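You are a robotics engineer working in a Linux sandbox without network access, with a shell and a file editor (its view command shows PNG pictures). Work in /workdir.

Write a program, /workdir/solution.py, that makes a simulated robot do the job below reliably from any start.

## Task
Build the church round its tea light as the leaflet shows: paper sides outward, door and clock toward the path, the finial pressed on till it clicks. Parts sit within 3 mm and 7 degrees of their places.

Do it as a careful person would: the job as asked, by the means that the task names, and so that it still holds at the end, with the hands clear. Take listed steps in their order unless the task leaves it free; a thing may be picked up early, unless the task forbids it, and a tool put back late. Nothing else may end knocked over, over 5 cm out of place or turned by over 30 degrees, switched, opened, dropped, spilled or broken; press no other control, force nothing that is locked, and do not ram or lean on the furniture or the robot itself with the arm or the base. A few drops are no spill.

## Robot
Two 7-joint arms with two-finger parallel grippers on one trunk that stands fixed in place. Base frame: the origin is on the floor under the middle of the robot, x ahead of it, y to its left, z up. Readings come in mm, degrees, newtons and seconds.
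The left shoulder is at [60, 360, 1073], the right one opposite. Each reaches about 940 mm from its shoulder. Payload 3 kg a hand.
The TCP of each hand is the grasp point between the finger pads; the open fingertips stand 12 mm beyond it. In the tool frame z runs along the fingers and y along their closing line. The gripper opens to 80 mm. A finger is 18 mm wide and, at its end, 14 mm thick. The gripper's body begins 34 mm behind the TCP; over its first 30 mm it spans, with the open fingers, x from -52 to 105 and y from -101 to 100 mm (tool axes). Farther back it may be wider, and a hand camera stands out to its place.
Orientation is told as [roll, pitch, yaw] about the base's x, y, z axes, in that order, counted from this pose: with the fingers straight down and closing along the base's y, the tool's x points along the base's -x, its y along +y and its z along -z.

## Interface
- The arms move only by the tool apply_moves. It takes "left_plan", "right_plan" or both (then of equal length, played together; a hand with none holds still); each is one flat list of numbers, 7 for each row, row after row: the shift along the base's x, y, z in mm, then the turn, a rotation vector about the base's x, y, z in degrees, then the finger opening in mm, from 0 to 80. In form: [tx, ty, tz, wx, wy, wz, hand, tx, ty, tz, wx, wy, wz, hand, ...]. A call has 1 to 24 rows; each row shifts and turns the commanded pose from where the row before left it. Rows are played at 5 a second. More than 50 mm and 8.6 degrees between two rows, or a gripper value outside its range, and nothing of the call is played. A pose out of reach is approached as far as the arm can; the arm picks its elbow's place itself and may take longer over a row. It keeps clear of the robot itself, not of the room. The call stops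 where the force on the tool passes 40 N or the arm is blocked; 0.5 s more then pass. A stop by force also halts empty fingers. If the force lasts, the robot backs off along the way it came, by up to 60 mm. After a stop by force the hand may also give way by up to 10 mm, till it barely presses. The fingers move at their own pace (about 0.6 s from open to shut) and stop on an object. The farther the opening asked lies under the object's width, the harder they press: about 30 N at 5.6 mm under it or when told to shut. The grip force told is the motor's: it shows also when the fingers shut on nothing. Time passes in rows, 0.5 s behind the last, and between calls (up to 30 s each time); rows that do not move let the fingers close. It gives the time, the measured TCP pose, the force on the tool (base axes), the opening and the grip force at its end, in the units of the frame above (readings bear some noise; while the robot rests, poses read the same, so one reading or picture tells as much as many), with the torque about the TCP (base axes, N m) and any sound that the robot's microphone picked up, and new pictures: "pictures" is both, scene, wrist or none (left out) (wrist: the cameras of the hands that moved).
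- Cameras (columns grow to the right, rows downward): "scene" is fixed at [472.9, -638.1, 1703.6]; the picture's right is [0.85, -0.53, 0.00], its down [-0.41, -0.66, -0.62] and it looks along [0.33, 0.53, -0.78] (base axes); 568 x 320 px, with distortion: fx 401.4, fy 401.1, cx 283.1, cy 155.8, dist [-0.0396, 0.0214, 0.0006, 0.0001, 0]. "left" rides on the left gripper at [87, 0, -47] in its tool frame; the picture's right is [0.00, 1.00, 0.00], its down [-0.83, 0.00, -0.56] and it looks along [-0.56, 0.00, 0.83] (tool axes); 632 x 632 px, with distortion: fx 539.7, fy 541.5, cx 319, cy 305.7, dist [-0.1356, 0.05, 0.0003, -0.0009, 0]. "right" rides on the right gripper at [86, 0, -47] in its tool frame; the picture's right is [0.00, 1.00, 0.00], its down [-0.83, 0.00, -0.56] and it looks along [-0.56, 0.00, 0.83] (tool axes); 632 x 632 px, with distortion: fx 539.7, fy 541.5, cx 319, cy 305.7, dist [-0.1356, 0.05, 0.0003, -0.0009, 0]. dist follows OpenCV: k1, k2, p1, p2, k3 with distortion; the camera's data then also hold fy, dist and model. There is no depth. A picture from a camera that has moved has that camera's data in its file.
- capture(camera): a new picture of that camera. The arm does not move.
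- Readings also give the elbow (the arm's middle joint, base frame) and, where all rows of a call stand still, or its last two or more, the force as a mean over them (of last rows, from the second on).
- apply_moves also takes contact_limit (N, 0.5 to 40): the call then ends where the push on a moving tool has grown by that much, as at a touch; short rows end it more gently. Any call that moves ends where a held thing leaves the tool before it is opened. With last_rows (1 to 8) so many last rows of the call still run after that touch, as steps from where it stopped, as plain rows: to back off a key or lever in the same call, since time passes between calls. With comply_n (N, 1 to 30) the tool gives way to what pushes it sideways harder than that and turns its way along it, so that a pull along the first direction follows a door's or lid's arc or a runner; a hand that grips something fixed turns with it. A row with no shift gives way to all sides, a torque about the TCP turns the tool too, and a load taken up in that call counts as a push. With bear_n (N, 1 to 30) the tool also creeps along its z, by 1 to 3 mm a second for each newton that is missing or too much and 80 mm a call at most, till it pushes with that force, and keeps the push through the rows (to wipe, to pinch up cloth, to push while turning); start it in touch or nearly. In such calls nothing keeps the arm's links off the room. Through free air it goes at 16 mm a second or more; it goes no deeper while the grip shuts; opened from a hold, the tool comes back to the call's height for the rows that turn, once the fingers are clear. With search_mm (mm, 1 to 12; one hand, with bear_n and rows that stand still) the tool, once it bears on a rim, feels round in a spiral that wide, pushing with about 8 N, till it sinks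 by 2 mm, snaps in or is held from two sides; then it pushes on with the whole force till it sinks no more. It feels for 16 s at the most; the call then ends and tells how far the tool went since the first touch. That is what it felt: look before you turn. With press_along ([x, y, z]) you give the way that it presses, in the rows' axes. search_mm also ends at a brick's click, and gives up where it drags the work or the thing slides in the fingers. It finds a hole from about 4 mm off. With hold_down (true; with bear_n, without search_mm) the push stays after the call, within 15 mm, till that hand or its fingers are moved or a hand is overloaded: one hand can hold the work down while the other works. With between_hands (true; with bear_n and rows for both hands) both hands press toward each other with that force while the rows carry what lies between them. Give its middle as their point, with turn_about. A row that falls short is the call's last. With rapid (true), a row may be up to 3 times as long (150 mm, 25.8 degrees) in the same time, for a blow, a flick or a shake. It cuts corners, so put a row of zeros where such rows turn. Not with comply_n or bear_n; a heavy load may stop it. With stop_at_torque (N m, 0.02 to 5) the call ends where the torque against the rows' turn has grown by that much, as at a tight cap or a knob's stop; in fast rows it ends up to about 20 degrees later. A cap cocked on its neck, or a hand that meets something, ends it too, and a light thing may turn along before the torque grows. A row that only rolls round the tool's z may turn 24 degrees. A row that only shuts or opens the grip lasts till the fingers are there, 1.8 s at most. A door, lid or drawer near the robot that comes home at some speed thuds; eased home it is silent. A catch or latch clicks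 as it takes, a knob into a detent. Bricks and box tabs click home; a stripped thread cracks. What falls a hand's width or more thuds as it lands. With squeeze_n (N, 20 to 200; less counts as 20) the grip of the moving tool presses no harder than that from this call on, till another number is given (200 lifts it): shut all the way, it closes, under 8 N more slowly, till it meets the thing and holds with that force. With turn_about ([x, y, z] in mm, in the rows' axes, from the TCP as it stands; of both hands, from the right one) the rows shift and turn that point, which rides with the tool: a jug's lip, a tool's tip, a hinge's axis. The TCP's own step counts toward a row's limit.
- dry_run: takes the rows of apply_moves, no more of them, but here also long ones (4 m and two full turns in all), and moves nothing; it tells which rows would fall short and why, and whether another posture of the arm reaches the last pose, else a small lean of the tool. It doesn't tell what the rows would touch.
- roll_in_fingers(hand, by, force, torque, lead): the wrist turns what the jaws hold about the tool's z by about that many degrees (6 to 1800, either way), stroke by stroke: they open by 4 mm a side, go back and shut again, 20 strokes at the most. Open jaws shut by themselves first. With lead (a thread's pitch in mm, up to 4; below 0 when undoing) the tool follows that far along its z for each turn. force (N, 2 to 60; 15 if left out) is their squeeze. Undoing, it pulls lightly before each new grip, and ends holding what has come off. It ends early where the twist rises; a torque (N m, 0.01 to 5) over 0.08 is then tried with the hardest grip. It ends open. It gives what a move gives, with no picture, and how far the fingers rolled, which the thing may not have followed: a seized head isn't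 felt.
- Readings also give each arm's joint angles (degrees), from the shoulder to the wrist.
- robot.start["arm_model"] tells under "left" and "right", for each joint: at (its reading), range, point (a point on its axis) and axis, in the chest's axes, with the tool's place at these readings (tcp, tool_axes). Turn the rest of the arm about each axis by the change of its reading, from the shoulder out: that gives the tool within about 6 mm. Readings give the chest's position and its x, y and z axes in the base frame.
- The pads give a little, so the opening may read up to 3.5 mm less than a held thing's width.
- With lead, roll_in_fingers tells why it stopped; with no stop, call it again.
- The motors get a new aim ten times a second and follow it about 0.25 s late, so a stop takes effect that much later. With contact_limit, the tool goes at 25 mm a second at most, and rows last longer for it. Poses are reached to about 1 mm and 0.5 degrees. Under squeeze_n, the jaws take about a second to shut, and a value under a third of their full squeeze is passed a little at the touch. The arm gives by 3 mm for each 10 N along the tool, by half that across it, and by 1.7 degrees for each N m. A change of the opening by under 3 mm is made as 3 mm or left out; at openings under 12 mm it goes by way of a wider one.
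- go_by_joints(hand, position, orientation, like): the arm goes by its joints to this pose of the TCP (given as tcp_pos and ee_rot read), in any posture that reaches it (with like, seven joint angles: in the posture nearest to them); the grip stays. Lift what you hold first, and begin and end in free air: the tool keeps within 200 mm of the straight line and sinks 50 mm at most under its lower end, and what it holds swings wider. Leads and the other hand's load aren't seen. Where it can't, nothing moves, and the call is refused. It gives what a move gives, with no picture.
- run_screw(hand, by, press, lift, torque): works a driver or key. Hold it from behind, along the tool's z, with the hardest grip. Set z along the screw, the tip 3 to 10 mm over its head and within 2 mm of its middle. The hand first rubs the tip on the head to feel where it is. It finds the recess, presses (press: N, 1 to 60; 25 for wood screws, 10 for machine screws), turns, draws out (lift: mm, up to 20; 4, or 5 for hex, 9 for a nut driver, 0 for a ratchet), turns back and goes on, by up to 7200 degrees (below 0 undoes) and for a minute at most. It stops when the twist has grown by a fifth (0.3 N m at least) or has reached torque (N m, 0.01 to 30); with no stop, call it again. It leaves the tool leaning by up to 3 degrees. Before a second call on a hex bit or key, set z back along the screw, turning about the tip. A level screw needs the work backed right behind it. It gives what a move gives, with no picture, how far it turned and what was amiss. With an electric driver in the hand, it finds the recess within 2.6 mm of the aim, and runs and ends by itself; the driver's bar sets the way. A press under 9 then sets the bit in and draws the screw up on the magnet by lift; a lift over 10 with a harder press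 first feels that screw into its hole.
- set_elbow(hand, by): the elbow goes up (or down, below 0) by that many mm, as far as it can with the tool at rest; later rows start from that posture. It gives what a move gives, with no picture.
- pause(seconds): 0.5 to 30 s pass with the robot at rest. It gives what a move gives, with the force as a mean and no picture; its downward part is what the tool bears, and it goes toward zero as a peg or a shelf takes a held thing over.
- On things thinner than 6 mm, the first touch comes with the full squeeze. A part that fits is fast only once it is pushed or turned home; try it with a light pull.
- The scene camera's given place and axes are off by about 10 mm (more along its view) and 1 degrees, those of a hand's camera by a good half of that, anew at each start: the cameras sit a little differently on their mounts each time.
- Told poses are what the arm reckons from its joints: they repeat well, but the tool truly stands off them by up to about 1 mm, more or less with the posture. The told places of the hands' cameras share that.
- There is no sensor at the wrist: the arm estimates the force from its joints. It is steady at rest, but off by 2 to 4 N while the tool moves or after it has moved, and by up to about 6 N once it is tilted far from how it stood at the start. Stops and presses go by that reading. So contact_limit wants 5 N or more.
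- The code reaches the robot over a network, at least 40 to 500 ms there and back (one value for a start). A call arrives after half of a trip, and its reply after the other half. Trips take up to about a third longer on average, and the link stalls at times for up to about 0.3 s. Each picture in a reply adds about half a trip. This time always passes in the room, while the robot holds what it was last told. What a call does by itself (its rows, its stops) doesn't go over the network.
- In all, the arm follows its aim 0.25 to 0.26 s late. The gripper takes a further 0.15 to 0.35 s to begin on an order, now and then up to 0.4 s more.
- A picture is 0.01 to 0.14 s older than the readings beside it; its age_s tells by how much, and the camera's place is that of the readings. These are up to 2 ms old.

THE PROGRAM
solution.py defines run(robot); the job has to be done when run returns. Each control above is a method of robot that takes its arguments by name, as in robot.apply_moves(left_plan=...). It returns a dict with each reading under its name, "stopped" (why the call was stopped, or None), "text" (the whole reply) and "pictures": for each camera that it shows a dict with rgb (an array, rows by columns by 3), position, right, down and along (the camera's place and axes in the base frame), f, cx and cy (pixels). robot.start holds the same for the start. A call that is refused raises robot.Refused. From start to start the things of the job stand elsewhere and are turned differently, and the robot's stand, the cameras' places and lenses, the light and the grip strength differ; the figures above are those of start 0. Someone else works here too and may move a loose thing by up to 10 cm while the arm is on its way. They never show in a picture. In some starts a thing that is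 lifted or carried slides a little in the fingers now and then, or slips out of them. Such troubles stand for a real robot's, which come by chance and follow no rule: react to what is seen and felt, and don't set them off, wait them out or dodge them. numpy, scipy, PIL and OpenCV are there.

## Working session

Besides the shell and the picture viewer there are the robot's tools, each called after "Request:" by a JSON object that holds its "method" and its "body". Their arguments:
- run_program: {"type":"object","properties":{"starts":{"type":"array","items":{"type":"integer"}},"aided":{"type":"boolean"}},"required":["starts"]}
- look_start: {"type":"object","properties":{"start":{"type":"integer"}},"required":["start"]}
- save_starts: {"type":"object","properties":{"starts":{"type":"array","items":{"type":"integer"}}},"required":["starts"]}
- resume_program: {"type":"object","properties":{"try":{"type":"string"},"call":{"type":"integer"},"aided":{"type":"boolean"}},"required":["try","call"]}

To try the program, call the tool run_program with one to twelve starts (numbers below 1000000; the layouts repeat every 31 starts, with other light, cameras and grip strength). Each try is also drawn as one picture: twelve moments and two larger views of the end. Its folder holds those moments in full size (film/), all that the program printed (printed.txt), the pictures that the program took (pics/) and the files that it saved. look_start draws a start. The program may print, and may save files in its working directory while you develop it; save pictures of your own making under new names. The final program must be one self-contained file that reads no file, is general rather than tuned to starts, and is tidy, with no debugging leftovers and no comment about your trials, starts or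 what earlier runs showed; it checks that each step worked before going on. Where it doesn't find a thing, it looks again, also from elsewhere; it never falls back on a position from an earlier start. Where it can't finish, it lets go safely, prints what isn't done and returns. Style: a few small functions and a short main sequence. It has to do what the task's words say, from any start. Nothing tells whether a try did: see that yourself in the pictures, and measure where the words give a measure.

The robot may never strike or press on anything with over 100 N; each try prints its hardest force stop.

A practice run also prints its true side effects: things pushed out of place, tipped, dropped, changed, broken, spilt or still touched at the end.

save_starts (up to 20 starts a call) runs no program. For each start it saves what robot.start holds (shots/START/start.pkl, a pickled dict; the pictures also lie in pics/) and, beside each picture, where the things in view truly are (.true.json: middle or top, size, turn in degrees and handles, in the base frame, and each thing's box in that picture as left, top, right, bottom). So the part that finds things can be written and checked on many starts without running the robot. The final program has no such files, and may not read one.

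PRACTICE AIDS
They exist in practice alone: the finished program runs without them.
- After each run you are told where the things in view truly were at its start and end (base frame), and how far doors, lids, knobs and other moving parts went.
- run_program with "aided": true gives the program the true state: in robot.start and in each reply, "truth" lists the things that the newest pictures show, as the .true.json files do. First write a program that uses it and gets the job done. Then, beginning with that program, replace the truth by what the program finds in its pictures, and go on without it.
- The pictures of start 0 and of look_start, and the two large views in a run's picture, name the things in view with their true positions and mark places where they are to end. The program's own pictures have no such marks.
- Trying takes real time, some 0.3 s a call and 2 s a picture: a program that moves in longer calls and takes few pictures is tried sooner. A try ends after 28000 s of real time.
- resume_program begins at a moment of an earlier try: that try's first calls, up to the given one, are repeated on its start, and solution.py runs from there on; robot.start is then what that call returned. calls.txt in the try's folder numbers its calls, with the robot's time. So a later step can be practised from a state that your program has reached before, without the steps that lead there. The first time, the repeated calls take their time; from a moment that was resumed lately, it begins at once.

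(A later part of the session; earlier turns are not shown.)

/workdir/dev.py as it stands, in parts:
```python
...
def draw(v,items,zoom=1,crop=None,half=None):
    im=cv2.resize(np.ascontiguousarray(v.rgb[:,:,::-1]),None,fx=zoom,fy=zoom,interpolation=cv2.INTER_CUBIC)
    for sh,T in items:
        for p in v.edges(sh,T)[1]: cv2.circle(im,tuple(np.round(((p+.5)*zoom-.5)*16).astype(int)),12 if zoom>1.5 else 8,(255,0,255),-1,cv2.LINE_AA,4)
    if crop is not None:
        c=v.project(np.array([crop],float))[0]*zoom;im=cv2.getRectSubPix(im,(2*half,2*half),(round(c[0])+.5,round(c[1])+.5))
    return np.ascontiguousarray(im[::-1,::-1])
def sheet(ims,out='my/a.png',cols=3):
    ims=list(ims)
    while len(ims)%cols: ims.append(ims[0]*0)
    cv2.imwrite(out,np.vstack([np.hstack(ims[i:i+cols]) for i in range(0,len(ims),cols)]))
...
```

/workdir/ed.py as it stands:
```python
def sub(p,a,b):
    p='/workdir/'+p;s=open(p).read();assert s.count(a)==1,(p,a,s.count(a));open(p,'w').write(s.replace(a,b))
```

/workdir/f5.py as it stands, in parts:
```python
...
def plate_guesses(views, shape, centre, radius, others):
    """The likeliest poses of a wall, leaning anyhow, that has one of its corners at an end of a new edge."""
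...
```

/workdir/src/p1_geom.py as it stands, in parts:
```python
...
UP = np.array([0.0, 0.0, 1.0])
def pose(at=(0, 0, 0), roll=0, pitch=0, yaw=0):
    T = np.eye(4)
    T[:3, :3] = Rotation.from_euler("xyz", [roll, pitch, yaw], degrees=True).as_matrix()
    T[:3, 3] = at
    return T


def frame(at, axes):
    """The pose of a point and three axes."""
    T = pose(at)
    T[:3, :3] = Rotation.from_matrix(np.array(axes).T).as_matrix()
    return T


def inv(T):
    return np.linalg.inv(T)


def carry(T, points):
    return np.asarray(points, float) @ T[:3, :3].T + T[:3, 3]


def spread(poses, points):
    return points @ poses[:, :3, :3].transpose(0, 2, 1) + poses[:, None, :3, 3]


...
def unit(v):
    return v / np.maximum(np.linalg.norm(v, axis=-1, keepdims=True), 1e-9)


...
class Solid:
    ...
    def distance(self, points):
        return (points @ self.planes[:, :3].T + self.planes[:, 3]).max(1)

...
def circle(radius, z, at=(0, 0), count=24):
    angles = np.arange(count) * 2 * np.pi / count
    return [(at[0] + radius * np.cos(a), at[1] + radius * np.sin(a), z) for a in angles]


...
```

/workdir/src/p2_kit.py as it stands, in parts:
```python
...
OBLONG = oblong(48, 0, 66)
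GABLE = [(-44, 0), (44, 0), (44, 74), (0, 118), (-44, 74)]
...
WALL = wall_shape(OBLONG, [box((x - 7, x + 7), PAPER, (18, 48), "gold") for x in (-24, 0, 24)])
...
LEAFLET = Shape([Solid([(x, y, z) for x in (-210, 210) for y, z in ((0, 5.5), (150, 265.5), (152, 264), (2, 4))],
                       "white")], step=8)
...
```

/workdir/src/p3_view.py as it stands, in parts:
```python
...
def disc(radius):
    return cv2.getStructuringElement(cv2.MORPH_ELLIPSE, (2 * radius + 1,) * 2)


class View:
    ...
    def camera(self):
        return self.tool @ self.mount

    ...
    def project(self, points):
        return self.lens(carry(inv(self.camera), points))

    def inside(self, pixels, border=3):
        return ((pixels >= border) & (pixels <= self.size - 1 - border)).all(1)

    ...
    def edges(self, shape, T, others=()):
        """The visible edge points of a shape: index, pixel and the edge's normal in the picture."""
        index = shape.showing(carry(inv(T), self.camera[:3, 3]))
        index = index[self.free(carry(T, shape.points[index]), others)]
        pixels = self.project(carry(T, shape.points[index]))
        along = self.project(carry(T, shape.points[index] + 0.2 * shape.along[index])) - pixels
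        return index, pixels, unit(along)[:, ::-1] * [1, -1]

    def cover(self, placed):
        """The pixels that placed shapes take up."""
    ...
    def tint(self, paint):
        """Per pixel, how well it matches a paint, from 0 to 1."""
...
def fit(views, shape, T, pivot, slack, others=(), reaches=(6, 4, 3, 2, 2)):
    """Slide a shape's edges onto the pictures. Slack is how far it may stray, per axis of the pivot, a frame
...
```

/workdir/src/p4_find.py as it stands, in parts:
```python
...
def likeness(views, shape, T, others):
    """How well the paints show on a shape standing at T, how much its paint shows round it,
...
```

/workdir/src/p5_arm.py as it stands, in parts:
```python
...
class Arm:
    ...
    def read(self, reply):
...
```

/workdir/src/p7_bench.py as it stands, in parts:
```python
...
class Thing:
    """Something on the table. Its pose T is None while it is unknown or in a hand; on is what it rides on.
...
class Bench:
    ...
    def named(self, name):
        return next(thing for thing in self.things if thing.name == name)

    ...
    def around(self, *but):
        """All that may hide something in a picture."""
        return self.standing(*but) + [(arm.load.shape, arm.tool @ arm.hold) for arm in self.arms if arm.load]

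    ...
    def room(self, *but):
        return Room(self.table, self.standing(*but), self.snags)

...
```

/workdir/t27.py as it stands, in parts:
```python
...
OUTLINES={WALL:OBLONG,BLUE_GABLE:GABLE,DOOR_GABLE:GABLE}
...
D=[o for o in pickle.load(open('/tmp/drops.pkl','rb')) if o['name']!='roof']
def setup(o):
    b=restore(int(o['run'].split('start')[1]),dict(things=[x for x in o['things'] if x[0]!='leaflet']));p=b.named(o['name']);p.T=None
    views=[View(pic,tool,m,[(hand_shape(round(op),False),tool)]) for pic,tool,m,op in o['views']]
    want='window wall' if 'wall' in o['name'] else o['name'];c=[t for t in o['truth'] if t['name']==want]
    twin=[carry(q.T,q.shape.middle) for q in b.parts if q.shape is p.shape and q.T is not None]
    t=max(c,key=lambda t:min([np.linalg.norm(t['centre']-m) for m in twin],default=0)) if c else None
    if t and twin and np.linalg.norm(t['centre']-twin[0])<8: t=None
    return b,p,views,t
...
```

```bash
cd /workdir && cat dev.py | head -90; cat src/p2_kit.py
```

```text
import pickle,glob,json,sys,time
import numpy as np, cv2
for f in sorted(glob.glob('/workdir/src/p*.py')): exec(open(f).read(),globals())
np.set_printoptions(precision=2,suppress=True,linewidth=180)
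LOG=[]
def note(*a,**k): LOG.append((a[:2],k))
def keep(*a,**k): pass
class R: pass
NAME={'battery tea light':'tea light','church roof':'roof','snowy tree':'tree','church base':'base'}
def tpose(t):
    if t['name']=='finial' and t['tilt']>20: return pose(list(t['centre'][:2])+[919],pitch=t['tilt'],yaw=t['yaw'])@pose((0,0,-15))
    T=pose(list(t['centre'][:2])+[t['foot_top_z'][0]],yaw=t['yaw'])
    return T@pose((0,-96,0)) if t['name']=='leaflet' else T
def truth_of(s):
    out=[]
    for f in glob.glob(f'/workdir/shots/{s%31}/pics/*.true.json'):
        d=json.load(open(f));d=d if isinstance(d,list) else d['things']
        out+=[t for t in d if 'size' in t and 'yaw' in t and not any(o['name']==t['name'] and o['centre']==t['centre'] for o in out)]
    return out
def blank(s):
    r=R();r.start=pickle.load(open(f'/workdir/shots/{s%31}/start.pkl','rb'));b=Bench(r)
    for a in b.arms: a.calibrated=not(s%31==19 and a.name=='left')
    return b
def layout(s):
    b=blank(s)
    for t in sorted(truth_of(s),key=lambda t:t["name"]!="wall holder"):
        if t['name']=='leaflet': b.things.append(Thing('leaflet',LEAFLET));b.things[-1].T=tpose(t);continue
        for th in b.things:
            if th.T is None and th.name.endswith(NAME.get(t['name'],t['name'])): b.shift(th,tpose(t));th.on=b.holder if th.flat else None;break
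    b.table=910.;b.places=[p.T[:3,3] for p in b.parts if p.T is not None]
    return b
def restore(s,k):
    b=blank(s)
    for t,(n,T) in zip(b.things,k['things']):
        if T is not None: b.shift(t,T)
    b.table=b.base.T[2,3]
    for t in b.parts:
        if t.T is not None: t.on=b.base if gap(t.T,b.base.T@t.seat)[0]<8 else b.holder if t.flat else None
    return b
def kview(k,fingers=True):
    return View(k['pic'],k['vtool'],k['mount'],[(hand_shape(round(k['opening']),False),k['tool'])] if fingers else [])
def draw(v,items,zoom=1,crop=None,half=None):
    im=cv2.resize(np.ascontiguousarray(v.rgb[:,:,::-1]),None,fx=zoom,fy=zoom,interpolation=cv2.INTER_CUBIC)
    for sh,T in items:
        for p in v.edges(sh,T)[1]: cv2.circle(im,tuple(np.round(((p+.5)*zoom-.5)*16).astype(int)),12 if zoom>1.5 else 8,(255,0,255),-1,cv2.LINE_AA,4)
    if crop is not None:
        c=v.project(np.array([crop],float))[0]*zoom;im=cv2.getRectSubPix(im,(2*half,2*half),(round(c[0])+.5,round(c[1])+.5))
    return np.ascontiguousarray(im[::-1,::-1])
def sheet(ims,out='my/a.png',cols=3):
    ims=list(ims)
    while len(ims)%cols: ims.append(ims[0]*0)
    cv2.imwrite(out,np.vstack([np.hstack(ims[i:i+cols]) for i in range(0,len(ims),cols)]))
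def mounts_of(d):
    import re
    r=R();r.start=pickle.load(open(f'/workdir/runs/{d}/tape.pkl','rb'));b=Bench(r);nom={a.name:a.mount.copy() for a in b.arms};cal=dict(nom)
    xs=[np.array(re.search(r'\[(.*?)\]',l).group(1).split(),float)[:6] for l in open(f'/workdir/runs/{d}/log.txt') if l.split()[:1]==['mount']]
    for x,h in zip(xs,('left','left','right','right')): cal[h]=cal[h]@twist(x)
    return b,nom,cal
# ---------------------------------------------------------------- the kit and the hand, in their own frames
# A part's origin is the middle of its underside; its front (paper, clock, path) faces -y.

DOWN = pose(pitch=180)
SLOTS = (-63, -21, 21, 63)
STUB = -24.7
PAPER = (-4, -2.9)
OBLONG = oblong(48, 0, 66)
GABLE = [(-44, 0), (44, 0), (44, 74), (0, 118), (-44, 74)]


def chamfered(x, y, z, cut, paint):
    x, y = sorted(x), sorted(y)
    top = [(i, j, z[1]) for i in (x[0] + cut, x[1] - cut) for j in (y[0] + cut, y[1] - cut)]
    return Solid([(i, j, k) for i in x for j in y for k in (z[0], z[1] - cut)] + top, paint)


def peg(z, y=0):
    return chamfered((-6, 6), (y - 6, y + 6), (z, z + 8), 1.5, "wood")


def base_shape():
    inner, groove, outer, across = (-9, -3.35), (-3.35, 3.35), (3.35, 9), (-9, 9)
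    bars = ((groove, groove), (inner, inner), (outer, (-9, 3.35)), (across, outer))
    posts = [chamfered(i * (48 + np.array(x)), j * (52 + np.array(y)), (20, 82.2), 1.2, "white")
             for i in (-1, 1) for j in (-1, 1) for x, y in bars]
    holes = [circle(19.7, 20, count=40), circle(11.55, 20, (-98, -30)), circle(11.55, 20, (98, -30))]
    return Shape([box((-120, 120), (-75, 75), (0.4, 20), "white")] + posts, [(np.array(h), UP) for h in holes],
                 [Solid([(x, y, z + i) for x, y, z in hole for i in (-1, 1)], "wood") for hole in holes], 4)


def roof_shape():
    halves = [slab([(0, 60), (i * 59.9, 0), (i * 53.7, 0), (0, 53.7)], (-66, 66), "green") for i in (-1, 1)]
    stub = [slab([(0, 59.9), (i * 17, 43), (i * 17, 83), (0, 83)], (STUB - 17, STUB + 17), "white") for i in (-1, 1)]
    return Shape(halves + stub + [peg(83, STUB)], step=2.5)


def block_shape(height, paint, marks=()):
    return Shape([box((-17, 17), (-17, 17), (0, height), paint), peg(height)], marks=marks, step=1.5)


def wall_shape(outline, marks):
    return Shape([slab(outline, (-3, 3), "wood")], marks=[slab(outline, PAPER, "paper")] + marks)


BASE = base_shape()
ROOF = roof_shape()
HOLDER = Shape([box((-58, 58), (-82.5, 82.5), (0, 18), "wood")], step=3)
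WALL = wall_shape(OBLONG, [box((x - 7, x + 7), PAPER, (18, 48), "gold") for x in (-24, 0, 24)])
DOOR_GABLE = wall_shape(GABLE, [box((-13, 13), PAPER, (0, 47), "red")])
BLUE_GABLE = wall_shape(GABLE, [slab(dial(16, 59), PAPER, "blue")])
CLOCK = block_shape(30, "red", [slab(dial(10, 15.5), (-18, -16), "dial")])
BELFRY = block_shape(40, "white")
SPIRE = Shape([Solid(square(17, 17, 0) + square(17, 17, 16.6) + square(5, 5, 55), "green"),
               turned([(2.5, 55), (2.5, 61.5), (1, 63)], "wood")], step=1.5)
FINIAL = Shape([turned([(7, 0), (7, 11)], "gold"),
                turned([(7, 11), (9.5, 14.2), (9.5, 21.7), (2.2, 30)], "gold")], step=1)
TEA_LIGHT = Shape([turned([(19, 0), (19, 18)], "white"), turned([(2.5, 18), (4.5, 24), (0.7, 36)], "gold")], step=1.5)
TREE = Shape([turned([(12, 16), (17.5, 26), (17, 42), (2, 95)], "bristle"), turned([(10.9, 0), (10.9, 16)], "wood")])
TREE_FOOT = Shape([turned([(11, 0.4), (11, 15.7)], "wood")], step=1, veils=[turned([(15, 22), (17.5, 28), (17, 42)])])
LEAFLET = Shape([Solid([(x, y, z) for x in (-210, 210) for y, z in ((0, 5.5), (150, 265.5), (152, 264), (2, 4))],
                       "white")], step=8)


@functools.lru_cache(None)
def hand_shape(opening, whole=True):
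    """The fingers at an opening and, if whole, the gripper's body, its camera and the wrist."""
    solids = []
    for side in (-1, 1):
        def level(half, near, far, z):
            return [(x, side * (opening / 2 + y), z) for x in (-half, half) for y in (near, far)]
        solids += [Solid(level(9, 0, 14, 12) + level(9, 0, 15, -6.5)),
                   Solid(level(10, 6, 16, -6.5) + level(11, 12, 28, -25) + level(11, 12, 28, -34))]
    if whole:
        solids += [Solid(square(20, 101, -34) + square(31, 104, -100) + square(31, 95, -150)),
                   box((-52, -26), (-19, 19), (-84, -44)),
                   slab([(71, -62), (91, -45), (108, -64), (92, -83), (25, -104), (25, -90)], (-18, 18))]
    return Shape(solids, step=5)


def tip_shape(opening):
    """The bright plates that the hand's camera sees on the fingertips."""
    return Shape([box((10.08, 10.1), side * (opening / 2 + np.array([9, 13.8])), (-6.65, 8.85), "white")
                  for side in (-1, 1)], step=1)
```

```bash
cd /workdir && cat > t28.py <<'E'
exec(open('t27.py').read().split("if __name__")[0])
ims=[]
for i in map(int,sys.argv[1:]):
    o=D[i];b,p,views,t=setup(o);centre=np.r_[o['last'][:2],910];others=b.around()
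    G=plate_guesses(views[:3],p.shape,centre,160,others)
    for v in views[:3]:
        im=draw(v,[(p.shape,T) for T in G[:4]])
        q=v.project(np.array([t['centre']],float))[0];cv2.circle(im,tuple((631-q).astype(int)),5,(0,0,255),2)
        ims.append(cv2.resize(im,(480,480),interpolation=cv2.INTER_AREA))
sheet(ims)
E
python3 t28.py 22 27 34
```

```text
(no output)
```

View /workdir/my/a.png

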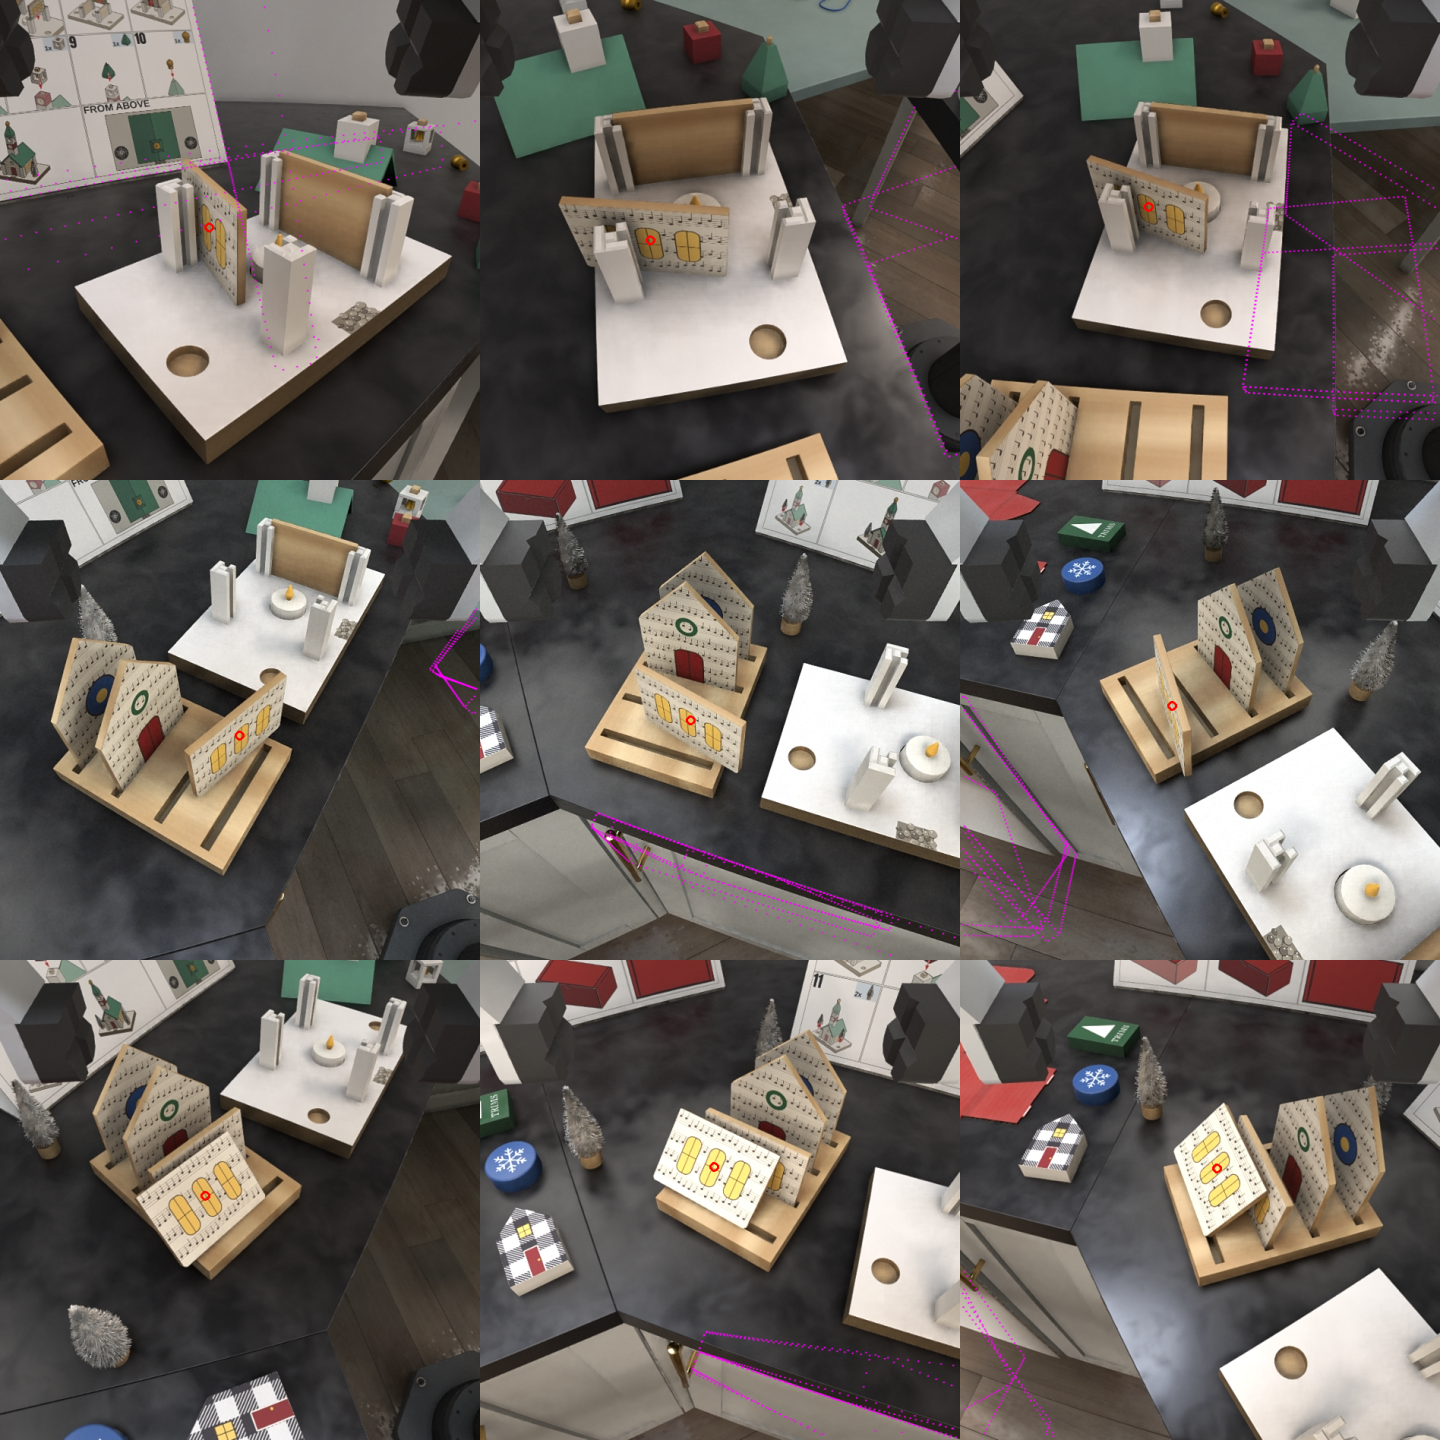

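```bash
cd /workdir && cat > f5.py <<'E'
def strokes(view):
    """The straight edges in a picture, each as the sight lines of its two ends."""
    image = (np.sqrt(view.rgb[..., 1:].mean(2) + 10) * 15.5).astype(np.uint8)
    ends = cv2.createLineSegmentDetector().detect(image)[0].reshape(-1, 2, 2)
    return view.rays(ends[np.linalg.norm(ends[:, 0] - ends[:, 1], axis=1) > 24]).reshape(-1, 2, 3)


def clues(view, others):
    """Per pixel, the grain that the known things leave unexplained, and how much it looks like a wall's face."""
    known = view.cover(view.blinds)
    for i, (shape, T) in enumerate(others):
        for x, y in np.rint(view.edges(shape, T, others[:i] + others[i + 1:])[1]).astype(int).tolist():
            cv2.circle(known, (x, y), 3, 1, -1)
    face = cv2.dilate(np.maximum(view.tint("paper"), view.tint("wood")), disc(2))
    return np.dstack([view.grain(2) * (1 - known[..., None]) * cv2.dilate(face, disc(4))[..., None], face])


def sample(view, image, points):
    """An image's values at points in space, 0 outside the picture."""
    pixels = view.project(points.reshape(-1, 3))
    x, y = np.rint(pixels).clip(0, view.size - 1).astype(int).T
    return (image[y, x] * view.inside(pixels)[:, None]).reshape(*points.shape[:-1], -1)


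def support(view, clue, starts, ends):
    """How much of straight lines in space shows as new edges in a picture, in mm."""
    x, y = unit(view.project(ends.reshape(-1, 3)) - view.project(starts.reshape(-1, 3))).T.reshape(2, *ends.shape[:-1])
    grain = sum(sample(view, clue, starts + share * (ends - starts)) for share in np.linspace(0.05, 0.95, 8)) / 8
    return (grain[..., 0] * (y * y - x * x) - grain[..., 1] * 2 * x * y) * np.linalg.norm(ends - starts, axis=-1)


def new_edges(views, evidence, centre, radius):
    """The clearest straight edges in space near centre, a point on the table, that no known thing accounts for."""
    seen, found = [(view.camera[:3, 3], strokes(view)) for view in views], [np.zeros((0, 2, 3))]
    for (eye, rays), (other, lines) in itertools.permutations(seen, 2):
        normals = unit(np.cross(lines[:, 0], lines[:, 1]))
        depths = (normals @ (other - eye))[:, None] / (rays @ normals.T + 1e-9).transpose(0, 2, 1)
        ends = eye + rays[:, None] * depths[..., None]
        good = (np.linalg.norm((ends - centre)[..., :2], axis=3) < radius + 70).all(2)
        good &= (abs(ends[..., 2] - centre[2] - 95) < 98).all(2)
        good &= abs(np.linalg.norm(ends[:, :, 0] - ends[:, :, 1], axis=2) - 60) < 42
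        found.append(ends[good & (abs(unit(np.cross(rays[:, 0], rays[:, 1])) @ normals.T) < 0.97)])
    ends = np.vstack(found)
    each = np.array([support(view, clue, ends[:, 0], ends[:, 1]) for view, clue in zip(views, evidence)])
    score, best = each.clip(0).sum(0) + each.min(0), []
    while len(best) < 40 and score.max(initial=0) > 0:
        best.append(ends[score.argmax()])
        score[np.minimum(*(abs(ends - line).max((1, 2)) for line in (best[-1], best[-1][::-1]))) < 5] = 0
    return best


def plate_guesses(views, shape, centre, radius, others):
    """The likeliest poses of a wall, leaning anyhow, that has one of its corners at an end of a new edge."""
    evidence, outline = [clues(view, others) for view in views], np.array([(x, 0, z) for x, z in OUTLINES[shape]], float)
    sides = [(corner + (0, -3, 0), unit(outline[(i + step) % len(outline)] - corner)) for i, corner in enumerate(outline) for step in (-1, 1)]
    hinges = [inv(frame(corner, [np.cross((0, 1, 0), way), (0, 1, 0), way])) for corner, way in sides]
    swings = np.array([pose(yaw=yaw) for yaw in range(0, 360, 4)])[:, None] @ np.array(hinges)
    inner = np.vstack([shape.middle + share * (outline - shape.middle) for share in (0.4, 0.8)])
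    found = []
    for line in new_edges(views, evidence, centre, radius):
        for a, b in (line, line[::-1]):
            way = unit(b - a)
            across = unit(np.cross(way, UP + 0.01))
            poses = (frame(a, [across, np.cross(way, across), way]) @ swings).reshape(-1, 4, 4)
            corners = spread(poses, outline)
            poses, corners, score, paint = *(x[corners[..., 2].min(1) > centre[2] - 4] for x in (poses, corners)), 0, 0.3
            for view, clue in zip(views, evidence):
                side = np.sign(((view.camera[:3, 3] - corners[:, 0]) * poses[:, :3, 1]).sum(1))
                face = corners + 3 * (side[:, None] * poses[:, :3, 1])[:, None]
                score += support(view, clue, face, np.roll(face, 1, 1)).sum(1)
                paint += sample(view, clue, spread(poses, inner))[..., 2].mean(1)
            score *= paint
            found += [(score[i], poses[i]) for i in score.argsort()[-3:]]
    guesses = []
    for _, T in sorted(found, key=first, reverse=True):
        corners = carry(T, outline)
        if all(np.linalg.norm(corners[:, None] - carry(other, outline), axis=2).min(1).max() > 8 for other in guesses):
            guesses.append(T)
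    return guesses[:10]
E
python3 t27.py 2>&1 | cut -c1-170
```

```text
0 034_start10 red do ([1, 1, 65], 0) [1, 16, 17, 60, 3, 71, 72, 9, 15, 73] 2.0
1 038_start1 first  ([-484, -361, -907], 90) [1128, 1143, 1147, 1155, 1158, 1163, 1130, 1141, 1161, 1161] 1.6
2 038_start1 red do ([2, 6, 65], 0) [4, 2, 13, 17, 6, 35, 58, 9, 63, 26] 2.1
3 038_start2 first  ([-2, -28, 39], 0) [24, 47, 6, 25, 19, 28, 22, 2, 31, 9] 1.7
4 038_start2 blue w ([11, -28, 44], 46) [2, 2, 139, 125, 12, 124, 144, 138, 121, 121] 2.2
5 038_start4 first  ([-8, -26, 39], 0) [18, 12, 6, 27, 19, 2, 7, 23, 28, 24] 1.9
6 038_start4 blue w ([74, 142, 44], 90) [235, 236, 247, 262, 238, 230, 234, 231, 229, 246] 2.1
7 038_start5 blue w ([146, -65, 39], 90) [2, 7, 3, 117, 118, 117, 118, 93, 120, 94] 1.9
8 038_start5 red do ([-861, -1213, -907], 90) [1802, 1831, 1795, 1808, 1838, 1838, 1872, 1880, 1830, 1861] 2.4
9 038_start6 second ([-160, -13, -877], 0) [947, 957, 919, 918, 946, 965, 936, 931, 935, 954] 1.6
10 038_start6 red do ([0, -3, 65], 0) [183, 158, 160, 161, 145, 155, 175, 152, 152, 162] 2.2
11 038_start7 second ([-32, 20, 18], 117) [0, 5, 8, 55, 12, 89, 21, 21, 88, 58] 1.7
12 038_start7 blue w ([121, -67, 3], 90) [1, 3, 6, 60, 19, 54, 54, 62, 60, 56] 2.1
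13 044_start0 second ([11, 24, 39], 0) [21, 19, 10, 1, 24, 25, 24, 26, 28, 21] 1.7
14 044_start0 blue w ([-22, -21, 114], 43) [2, 5, 13, 223, 241, 235, 224, 223, 8, 213] 2.3
15 044_start0 red do ([-1, -6, 65], 0) [4, 10, 9, 15, 7, 5, 14, 70, 29, 72] 1.9
16 044_start10 first  ([18, -43, 23], 90) [1, 193, 205, 188, 187, 194, 127, 108, 197, 189] 1.6
17 044_start10 second ([-25, 51, 16], 98) [2, 99, 101, 105, 107, 95, 108, 109, 100, 110] 1.5
18 044_start10 blue w ([-4, 15, 77], 0) [1, 1, 59, 74, 71, 60, 60, 66, 64, 62] 1.9
19 044_start11 first  ([-69, 26, 19], 93) [1, 3, 260, 245, 229, 254, 241, 237, 3, 237] 1.6
20 044_start11 second ([-63, -74, 19], 93) [1, 127, 123, 124, 126, 145, 126, 129, 118, 131] 1.5
21 044_start11 red do ([57, 294, 44], 90) [346, 365, 368, 385, 345, 388, 385, 387, 181, 199] 2.0
Traceback (most recent call last):
  File "/workdir/t27.py", line 18, in <module>
    G=plate_guesses(views[:3],p.shape,centre,160,others)
  File "<string>", line 70, in plate_guesses
  File "<string>", line 28, in support
  File "<string>", line 28, in <genexpr>
  File "<string>", line 22, in sample
ValueError: cannot reshape array of size 0 into shape (0,4,newaxis)
```

```bash
cd /workdir && sed -i 's/reshape(\*points.shape\[:-1\], -1)/reshape(points.shape)/' f5.py && python3 t27.py 22 23 24 25 26 27 28 29 30 31 32 34 2>&1 | cut -c1-170; python3 t28.py 6 10 32
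```

```text
22 044_start12 second ([60, -14, 53], 0) [1, 44, 29, 33, 41, 28, 37, 54, 41, 26] 1.7
23 044_start12 blue w ([9, -4, 77], 8) [21, 17, 145, 69, 146, 79, 81, 145, 66, 147] 1.8
24 044_start13 first  ([-6, -1, 51], 0) [165, 159, 168, 3, 147, 156, 168, 161, 154, 152] 1.7
25 044_start13 second ([-8, 13, 53], 0) [0, 143, 147, 138, 153, 146, 141, 151, 134, 149] 1.7
26 044_start13 blue w ([-45, 11, 77], 8) [186, 176, 194, 171, 190, 170, 162, 152, 176, 178] 2.1
27 044_start3 second ([-2, 40, 51], 0) [31, 2, 44, 27, 39, 32, 41, 9, 30, 25] 1.7
28 044_start3 blue w ([-6, -32, 108], 70) [1, 4, 12, 16, 164, 174, 14, 164, 182, 160] 2.3
29 044_start3 red do ([6, -10, 115], 54) [58, 56, 63, 67, 62, 2, 62, 186, 65, 8] 2.4
30 044_start8 first  ([1, -20, 21], 90) [1, 4, 113, 112, 118, 97, 119, 107, 195, 100] 1.6
31 044_start9 first  ([31, -138, 23], 90) [276, 2, 192, 238, 290, 248, 235, 219, 278, 233] 1.7
32 044_start9 blue w ([45, 111, 42], 135) [248, 227, 255, 250, 240, 220, 228, 4, 252, 248] 1.9
34 047_start261 first  ([18, -11, 43], 45) [1, 48, 42, 54, 48, 48, 8, 51, 63, 62] 1.6
```

View /workdir/my/a.png

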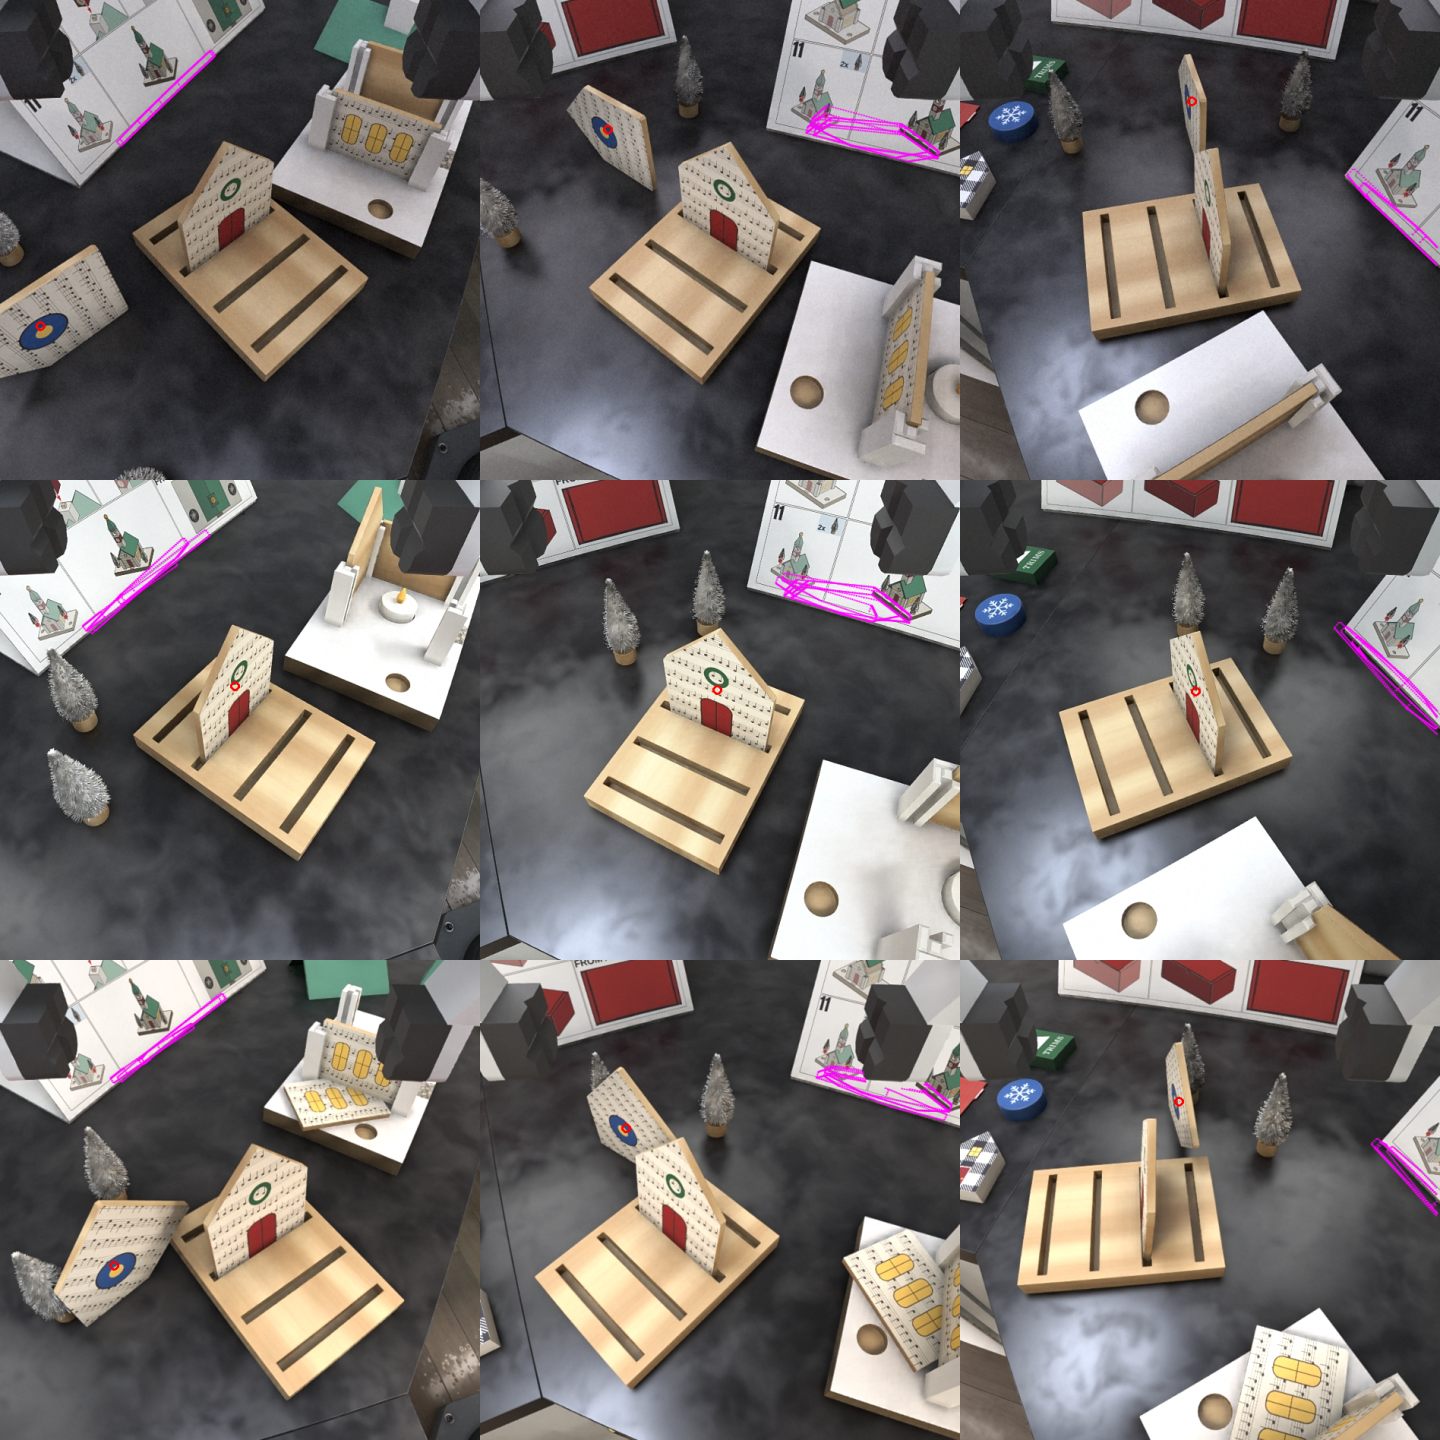

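```bash
cd /workdir && python3 - <<'E'
from ed import sub
sub('t27.py',"p=b.named(o['name']);p.T=None\n","p=b.named(o['name']);p.T=None\n    for n,T in o['things']:\n        if n=='leaflet': b.things.append(Thing('leaflet',LEAFLET));b.things[-1].T=T\n")
sub('f5.py',"known = view.cover(view.blinds)","known = view.cover(view.blinds + [(shape, T) for shape, T in others if shape is LEAFLET])")
E
cat > t29.py <<'E'
exec(open('t27.py').read().split("if __name__")[0])
out={}
for i,o in enumerate(D):
    if len(sys.argv)>1 and str(i) not in sys.argv[1:]: continue
    b,p,views,t=setup(o);t0=time.time();centre=np.r_[o['last'][:2],910];others=b.around();room=b.room();V=views[:3]
    G=plate_guesses(V,p.shape,centre,160,others);R_=[]
    for T in G:
        pivot=pose(p.shape.middle)
        T,share=fit(V,p.shape,T,pivot,[3]*6,others,(8,6,4,3,2,2))
        flips=[T,T@pose(yaw=180)]
        L=[likeness(V,p.shape,F,others) for F in flips];k=np.argmax([l[0] for l in L])
        R_.append((share,*L[k],np.linalg.norm(carry(T,p.shape.middle)-t['centre']),flips[k]))
    out[i]=R_
    true=[r for r in R_ if r[4]<5];false=[r for r in R_ if r[4]>=5]
    f=lambda rs:np.array(max(rs,key=lambda r:(2*r[0]+r[1])*min(1,r[3]/.4))[:5]) if rs else None
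    print(i,o['name'][:6],t['tilt'],'T',f(true),'F',f(false),round(time.time()-t0,1),flush=True)
pickle.dump(out,open('/tmp/t29.pkl','wb'))
E
python3 t29.py 2>&1 | cut -c1-150
```

```text
0 red do 0 T [0.94 0.78 0.   0.86 1.14] F [ 0.66  0.52  0.    0.92 17.21] 3.7
1 first  90 T None F [   0.57    0.73    0.05    1.   1160.1 ] 3.4
2 red do 0 T [0.94 0.89 0.   0.86 1.  ] F [ 0.53  0.7   0.    0.98 12.22] 4.0
3 first  0 T [0.92 0.84 0.   0.84 0.93] F [ 0.61  0.88  0.06  0.83 22.31] 3.5
4 blue w 46 T [0.94 0.75 0.   1.   1.02] F [ 0.45  0.52  0.    1.   11.87] 3.8
5 first  0 T [0.95 0.86 0.   0.84 1.62] F [ 0.72  0.68  0.01  0.99 17.46] 3.4
6 blue w 90 T [0.93 0.75 0.   1.   2.  ] F [0.63 0.47 0.25 1.   6.62] 4.0
7 blue w 90 T None F [  0.51   0.93   0.     0.75 257.04] 3.9
8 red do 90 T None F [   0.33    0.31    0.13    0.96 1796.6 ] 4.5
9 second 0 T None F [  0.6    0.63   0.     0.46 916.64] 3.4
10 red do 0 T [0.98 0.88 0.   0.89 0.49] F [0.69 0.49 0.   1.   6.14] 3.5
11 second 117 T [0.88 0.98 0.   1.   0.61] F [ 0.58  0.91  0.06  0.66 10.69] 3.2
12 blue w 90 T [0.92 0.96 0.   1.   1.23] F [ 0.56  0.86  0.15  1.   20.29] 3.8
13 second 0 T [0.97 0.72 0.   0.84 0.59] F [ 0.59  0.94  0.12  0.83 21.79] 3.6
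14 blue w 43 T [0.94 0.96 0.   1.   0.53] F [0.56 0.93 0.17 1.   6.36] 4.3
15 red do 0 T [0.54 0.83 0.01 0.89 3.39] F [0.58 0.74 0.05 0.97 8.36] 3.7
16 first  90 T [0.79 0.74 0.   1.   0.21] F [  0.3    0.77   0.     0.97 127.67] 3.3
17 second 98 T [0.85 0.96 0.02 1.   0.44] F [ 0.79  0.75  0.12  1.   98.9 ] 3.3
18 blue w 0 T [0.84 0.89 0.02 1.   0.69] F [ 0.33  0.59  0.02  1.   65.62] 3.7
19 first  93 T [0.96 0.74 0.   1.   0.65] F [  0.43   0.9    0.     0.81 124.17] 3.2
20 second 93 T [0.73 0.69 0.   1.   0.29] F [  0.92   0.72   0.     0.84 124.96] 3.2
21 red do 90 T None F [  0.48   0.95   0.01   0.64 180.86] 3.3
22 second 0 T [0.96 0.82 0.   0.84 0.55] F [ 0.72  0.64  0.03  0.85 10.09] 3.6
23 blue w 8 T [0.88 0.67 0.03 0.71 0.84] F [ 0.63  0.58  0.26  0.83 20.44] 4.0
24 first  0 T [0.73 0.67 0.15 1.   2.99] F [0.65 0.79 0.   1.   7.35] 3.7
25 second 0 T [0.97 0.87 0.   1.   0.71] F [  0.52   0.79   0.     0.85 149.54] 3.3
26 blue w 8 T None F [ 0.44  0.71  0.3   0.92 20.67] 3.7
27 second 0 T [0.98 0.85 0.   1.   1.15] F [0.58 0.54 0.13 1.   8.04] 3.7
28 blue w 70 T [0.99 0.96 0.   1.   1.04] F [ 0.46  0.91  0.04  1.   11.31] 4.4
29 red do 54 T [0.91 0.82 0.24 1.   1.33] F [ 0.51  0.4   0.32  0.98 18.61] 4.3
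30 first  90 T [0.84 0.75 0.   1.   1.83] F [  0.55   0.73   0.13   0.62 103.71] 3.7
31 first  90 T [0.92 0.52 0.   1.   1.64] F [  0.56   0.86   0.     1.   202.12] 3.4
32 blue w 135 T [0.71 0.66 0.09 1.   4.48] F [ 0.6   0.51  0.05  0.97 25.23] 3.8
33 red do 90 T None F [  0.54   0.7    0.     0.49 995.84] 3.5
34 first  45 T [0.92 0.45 0.03 0.88 1.44] F [ 0.68  0.69  0.08  1.   47.52] 3.5
```

```bash
cd /workdir && cat > f5.py <<'E'
def strokes(view):
    """The straight edges in a picture, each as the sight lines of its two ends."""
    image = (np.sqrt(view.rgb[..., 1:].mean(2) + 10) * 15.5).astype(np.uint8)
    ends = cv2.createLineSegmentDetector().detect(image)[0].reshape(-1, 2, 2)
    return view.rays(ends[np.linalg.norm(ends[:, 0] - ends[:, 1], axis=1) > 24]).reshape(-1, 2, 3)


def clues(view, others):
    """Per pixel, the grain that the known things leave unexplained, and how much it looks like a wall's face."""
    known = view.cover(view.blinds)
    for i, (shape, T) in enumerate(others):
        for x, y in np.rint(view.edges(shape, T, others[:i] + others[i + 1:])[1]).astype(int).tolist():
            cv2.circle(known, (x, y), 3, 1, -1)
    face = cv2.dilate(np.maximum(view.tint("paper"), view.tint("wood")), disc(2))
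    return np.dstack([view.grain(2) * ((1 - known) * cv2.dilate(face, disc(4)))[..., None], face])


def clues_at(view, image, points):
    """The clues at points in space, 0 outside the picture."""
    pixels = view.project(points.reshape(-1, 3))
    x, y = np.rint(pixels).clip(0, view.size - 1).astype(int).T
    return (image[y, x] * view.inside(pixels)[:, None]).reshape(points.shape)


def support(view, image, starts, ends):
    """How much of straight lines in space shows among the clues, in mm."""
    x, y = unit(view.project(ends.reshape(-1, 3)) - view.project(starts.reshape(-1, 3))).T.reshape(2, *ends.shape[:-1])
    grain = sum(clues_at(view, image, starts + share * (ends - starts)) for share in np.linspace(0.05, 0.95, 8)) / 8
    return (grain[..., 0] * (y * y - x * x) - grain[..., 1] * 2 * x * y) * np.linalg.norm(ends - starts, axis=-1)


def clearance(points, others):
    """About how far points are from the nearest known thing, below 0 within it."""
    return np.min([solid.distance(carry(inv(T), points)) for shape, T in others for solid in shape.solids], 0)


def new_edges(views, images, centre, radius, others):
    """The clearest straight edges in space near centre, a point on the table, that no known thing accounts for."""
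    seen, found = [(view.camera[:3, 3], strokes(view)) for view in views], [np.zeros((0, 2, 3))]
    for (eye, rays), (other, lines) in itertools.permutations(seen, 2):
        normals = unit(np.cross(lines[:, 0], lines[:, 1]))
        depths = (normals @ (other - eye))[:, None] / (rays @ normals.T + 1e-9).transpose(0, 2, 1)
        ends = eye + rays[:, None] * depths[..., None]
        good = (np.linalg.norm((ends - centre)[..., :2], axis=3) < radius + 70).all(2)
        good &= (abs(ends[..., 2] - centre[2] - 95) < 98).all(2)
        good &= abs(np.linalg.norm(ends[:, :, 0] - ends[:, :, 1], axis=2) - 60) < 42
        found.append(ends[good & (abs(unit(np.cross(rays[:, 0], rays[:, 1])) @ normals.T) < 0.97)])
    ends = np.vstack(found)
    each = np.array([support(view, image, ends[:, 0], ends[:, 1]) for view, image in zip(views, images)])
    score, best = (each.clip(0).sum(0) + each.min(0)) * (clearance(ends.mean(1), others) > 3), []
    while len(best) < 40 and score.max(initial=0) > 0:
        best.append(ends[score.argmax()])
        score[np.minimum(*(abs(ends - line).max((1, 2)) for line in (best[-1], best[-1][::-1]))) < 5] = 0
    return best


def hinged(outline, start, end):
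    """The poses of a wall with an outline that has a corner at the start of a line and a side along it."""
    def along(point, way):
        across = unit(np.cross(way, (0.001, 1, 0.002)))
        return frame(point, [across, np.cross(way, across), way])

    sides = [along(corner - (0, 3, 0), unit(outline[i - step] - corner))
             for i, corner in enumerate(outline) for step in (1, len(outline) - 1)]
    swings = np.array([along(start, unit(end - start)) @ pose(yaw=yaw) for yaw in range(0, 360, 4)])
    return (swings[:, None] @ inv(np.array(sides))).reshape(-1, 4, 4)


def wall_guesses(views, shape, centre, radius, others):
    """The likeliest poses of a wall, leaning anyhow, that has one of its corners at an end of a new edge."""
    images, found, guesses = [clues(view, others) for view in views], [], []
    outline = np.array([(x, 0, z) for x, z in (OBLONG if shape is WALL else GABLE)], float)
    inner = np.vstack([shape.middle + share * (outline - shape.middle) for share in (0.4, 0.8)])
    for line in new_edges(views, images, centre, radius, others):
        poses = np.vstack([hinged(outline, *line), hinged(outline, *line[::-1])])
        poses, edges, paint = poses[spread(poses, outline)[..., 2].min(1) > centre[2] - 4], 0, 0.3
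        for view, image in zip(views, images):
            side = np.sign(((view.camera[:3, 3] - poses[:, :3, 3]) * poses[:, :3, 1]).sum(1))
            face = spread(poses, outline) + 3 * (side[:, None] * poses[:, :3, 1])[:, None]
            edges += support(view, image, face, np.roll(face, 1, 1)).sum(1)
            paint += clues_at(view, image, spread(poses, inner))[..., 2].mean(1)
        found += [(edges[i] * paint[i], poses[i]) for i in (edges * paint).argsort()[-6:]]
    for _, T in sorted(found, key=first, reverse=True):
        corners = carry(T, outline)
        if all(np.linalg.norm(corners[:, None] - carry(other, outline), axis=2).min(1).max() > 8 for other in guesses):
            guesses.append(T)
    return guesses[:12]
plate_guesses=wall_guesses
E
grep -n "^def inv\|^inv\|^def frame" -A4 src/p1_geom.py; python3 t29.py 2>&1 | cut -c1-150
```

```text
24:def frame(at, axes):
25-    """The pose of a point and three axes."""
26-    T = pose(at)
27-    T[:3, :3] = Rotation.from_matrix(np.array(axes).T).as_matrix()
28-    return T
--
31:def inv(T):
32-    return np.linalg.inv(T)
33-
34-
35-def carry(T, points):
0 red do 0 T [0.38 0.88 0.07 0.92 3.67] F [0.54 0.71 0.03 0.91 5.57] 5.3
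1 first  90 T None F [   0.63    0.72    0.02    0.74 1152.24] 4.9
2 red do 0 T [0.94 0.89 0.   0.86 1.  ] F [ 0.58  0.71  0.    1.   13.81] 5.3
3 first  0 T [0.92 0.84 0.   0.84 0.94] F [ 0.61  0.87  0.06  0.83 22.32] 4.9
4 blue w 46 T [0.94 0.75 0.   1.   1.01] F [0.55 0.65 0.01 0.99 8.38] 5.5
5 first  0 T [0.95 0.86 0.   0.84 1.62] F [ 0.72  0.68  0.01  0.99 17.46] 4.9
6 blue w 90 T [0.95 0.76 0.   1.   2.76] F [  0.64   0.36   0.     1.   245.21] 5.2
7 blue w 90 T [0.95 0.69 0.   1.   0.89] F [0.84 0.67 0.   0.72 5.12] 5.4
8 red do 90 T None F [   0.51    0.34    0.      1.   1913.06] 5.7
9 second 0 T None F [  0.59   0.65   0.     0.49 917.06] 4.9
10 red do 0 T [0.98 0.88 0.   0.89 0.49] F [  0.61   0.32   0.     1.   163.57] 5.2
11 second 117 T [0.9  0.98 0.   1.   0.64] F [0.61 0.96 0.01 1.   5.26] 4.7
12 blue w 90 T [0.93 0.96 0.   1.   1.23] F [0.6  0.86 0.   1.   5.97] 5.4
13 second 0 T [0.97 0.74 0.   0.84 0.6 ] F [0.71 0.61 0.   0.96 9.75] 4.9
14 blue w 43 T [0.95 0.96 0.   1.   0.53] F [ 0.59  0.8   0.36  0.98 18.93] 5.5
15 red do 0 T [0.95 0.81 0.   0.86 0.76] F [0.63 0.85 0.01 0.94 5.39] 5.0
16 first  90 T [0.79 0.75 0.   1.   0.29] F [0.5  0.66 0.   0.78 5.67] 4.6
17 second 98 T [0.86 0.96 0.02 1.   0.44] F [ 0.79  0.75  0.12  1.   98.9 ] 4.6
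18 blue w 0 T [0.83 0.89 0.02 1.   0.68] F [ 0.36  0.35  0.06  0.96 71.09] 5.0
19 first  93 T [0.96 0.73 0.   1.   0.67] F [  0.71   0.28   0.     1.   246.36] 4.6
20 second 93 T [0.74 0.68 0.   1.   0.27] F [  0.89   0.72   0.     0.84 124.81] 5.0
21 red do 90 T None F [  0.44   0.96   0.     1.   210.11] 5.3
22 second 0 T [0.96 0.8  0.   0.84 0.55] F [ 0.7   0.6   0.01  1.   26.05] 4.8
23 blue w 8 T [0.86 0.66 0.03 0.72 0.94] F [ 0.52  0.73  0.02  0.96 16.58] 5.5
24 first  0 T [0.96 0.93 0.   1.   0.44] F [0.54 0.6  0.14 0.98 5.3 ] 5.1
25 second 0 T [0.97 0.86 0.   1.   0.71] F [  0.57   0.83   0.22   0.44 152.57] 5.2
26 blue w 8 T None F [  0.62   0.37   0.     1.   180.9 ] 5.7
27 second 0 T [0.98 0.85 0.   1.   1.15] F [0.58 0.51 0.06 1.   6.27] 4.9
28 blue w 70 T [0.53 0.89 0.02 1.   3.3 ] F [ 0.46  0.91  0.04  0.99 11.36] 5.9
29 red do 54 T [0.5  0.82 0.29 1.   3.86] F [ 0.78  0.6   0.03  1.   56.32] 6.2
30 first  90 T [0.87 0.75 0.   1.   1.95] F [ 0.56  0.7   0.    0.51 71.74] 4.9
31 first  90 T [0.92 0.52 0.   1.   1.4 ] F [  0.53   0.94   0.     0.66 221.12] 5.2
32 blue w 135 T [0.66 0.63 0.13 1.   4.46] F [ 0.66  0.64  0.06  0.91 10.45] 5.7
33 red do 90 T None F [   0.48    0.65    0.      1.   1003.7 ] 5.6
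34 first  45 T [0.92 0.45 0.03 0.88 1.42] F [ 0.71  0.67  0.05  0.94 49.38] 5.0
```

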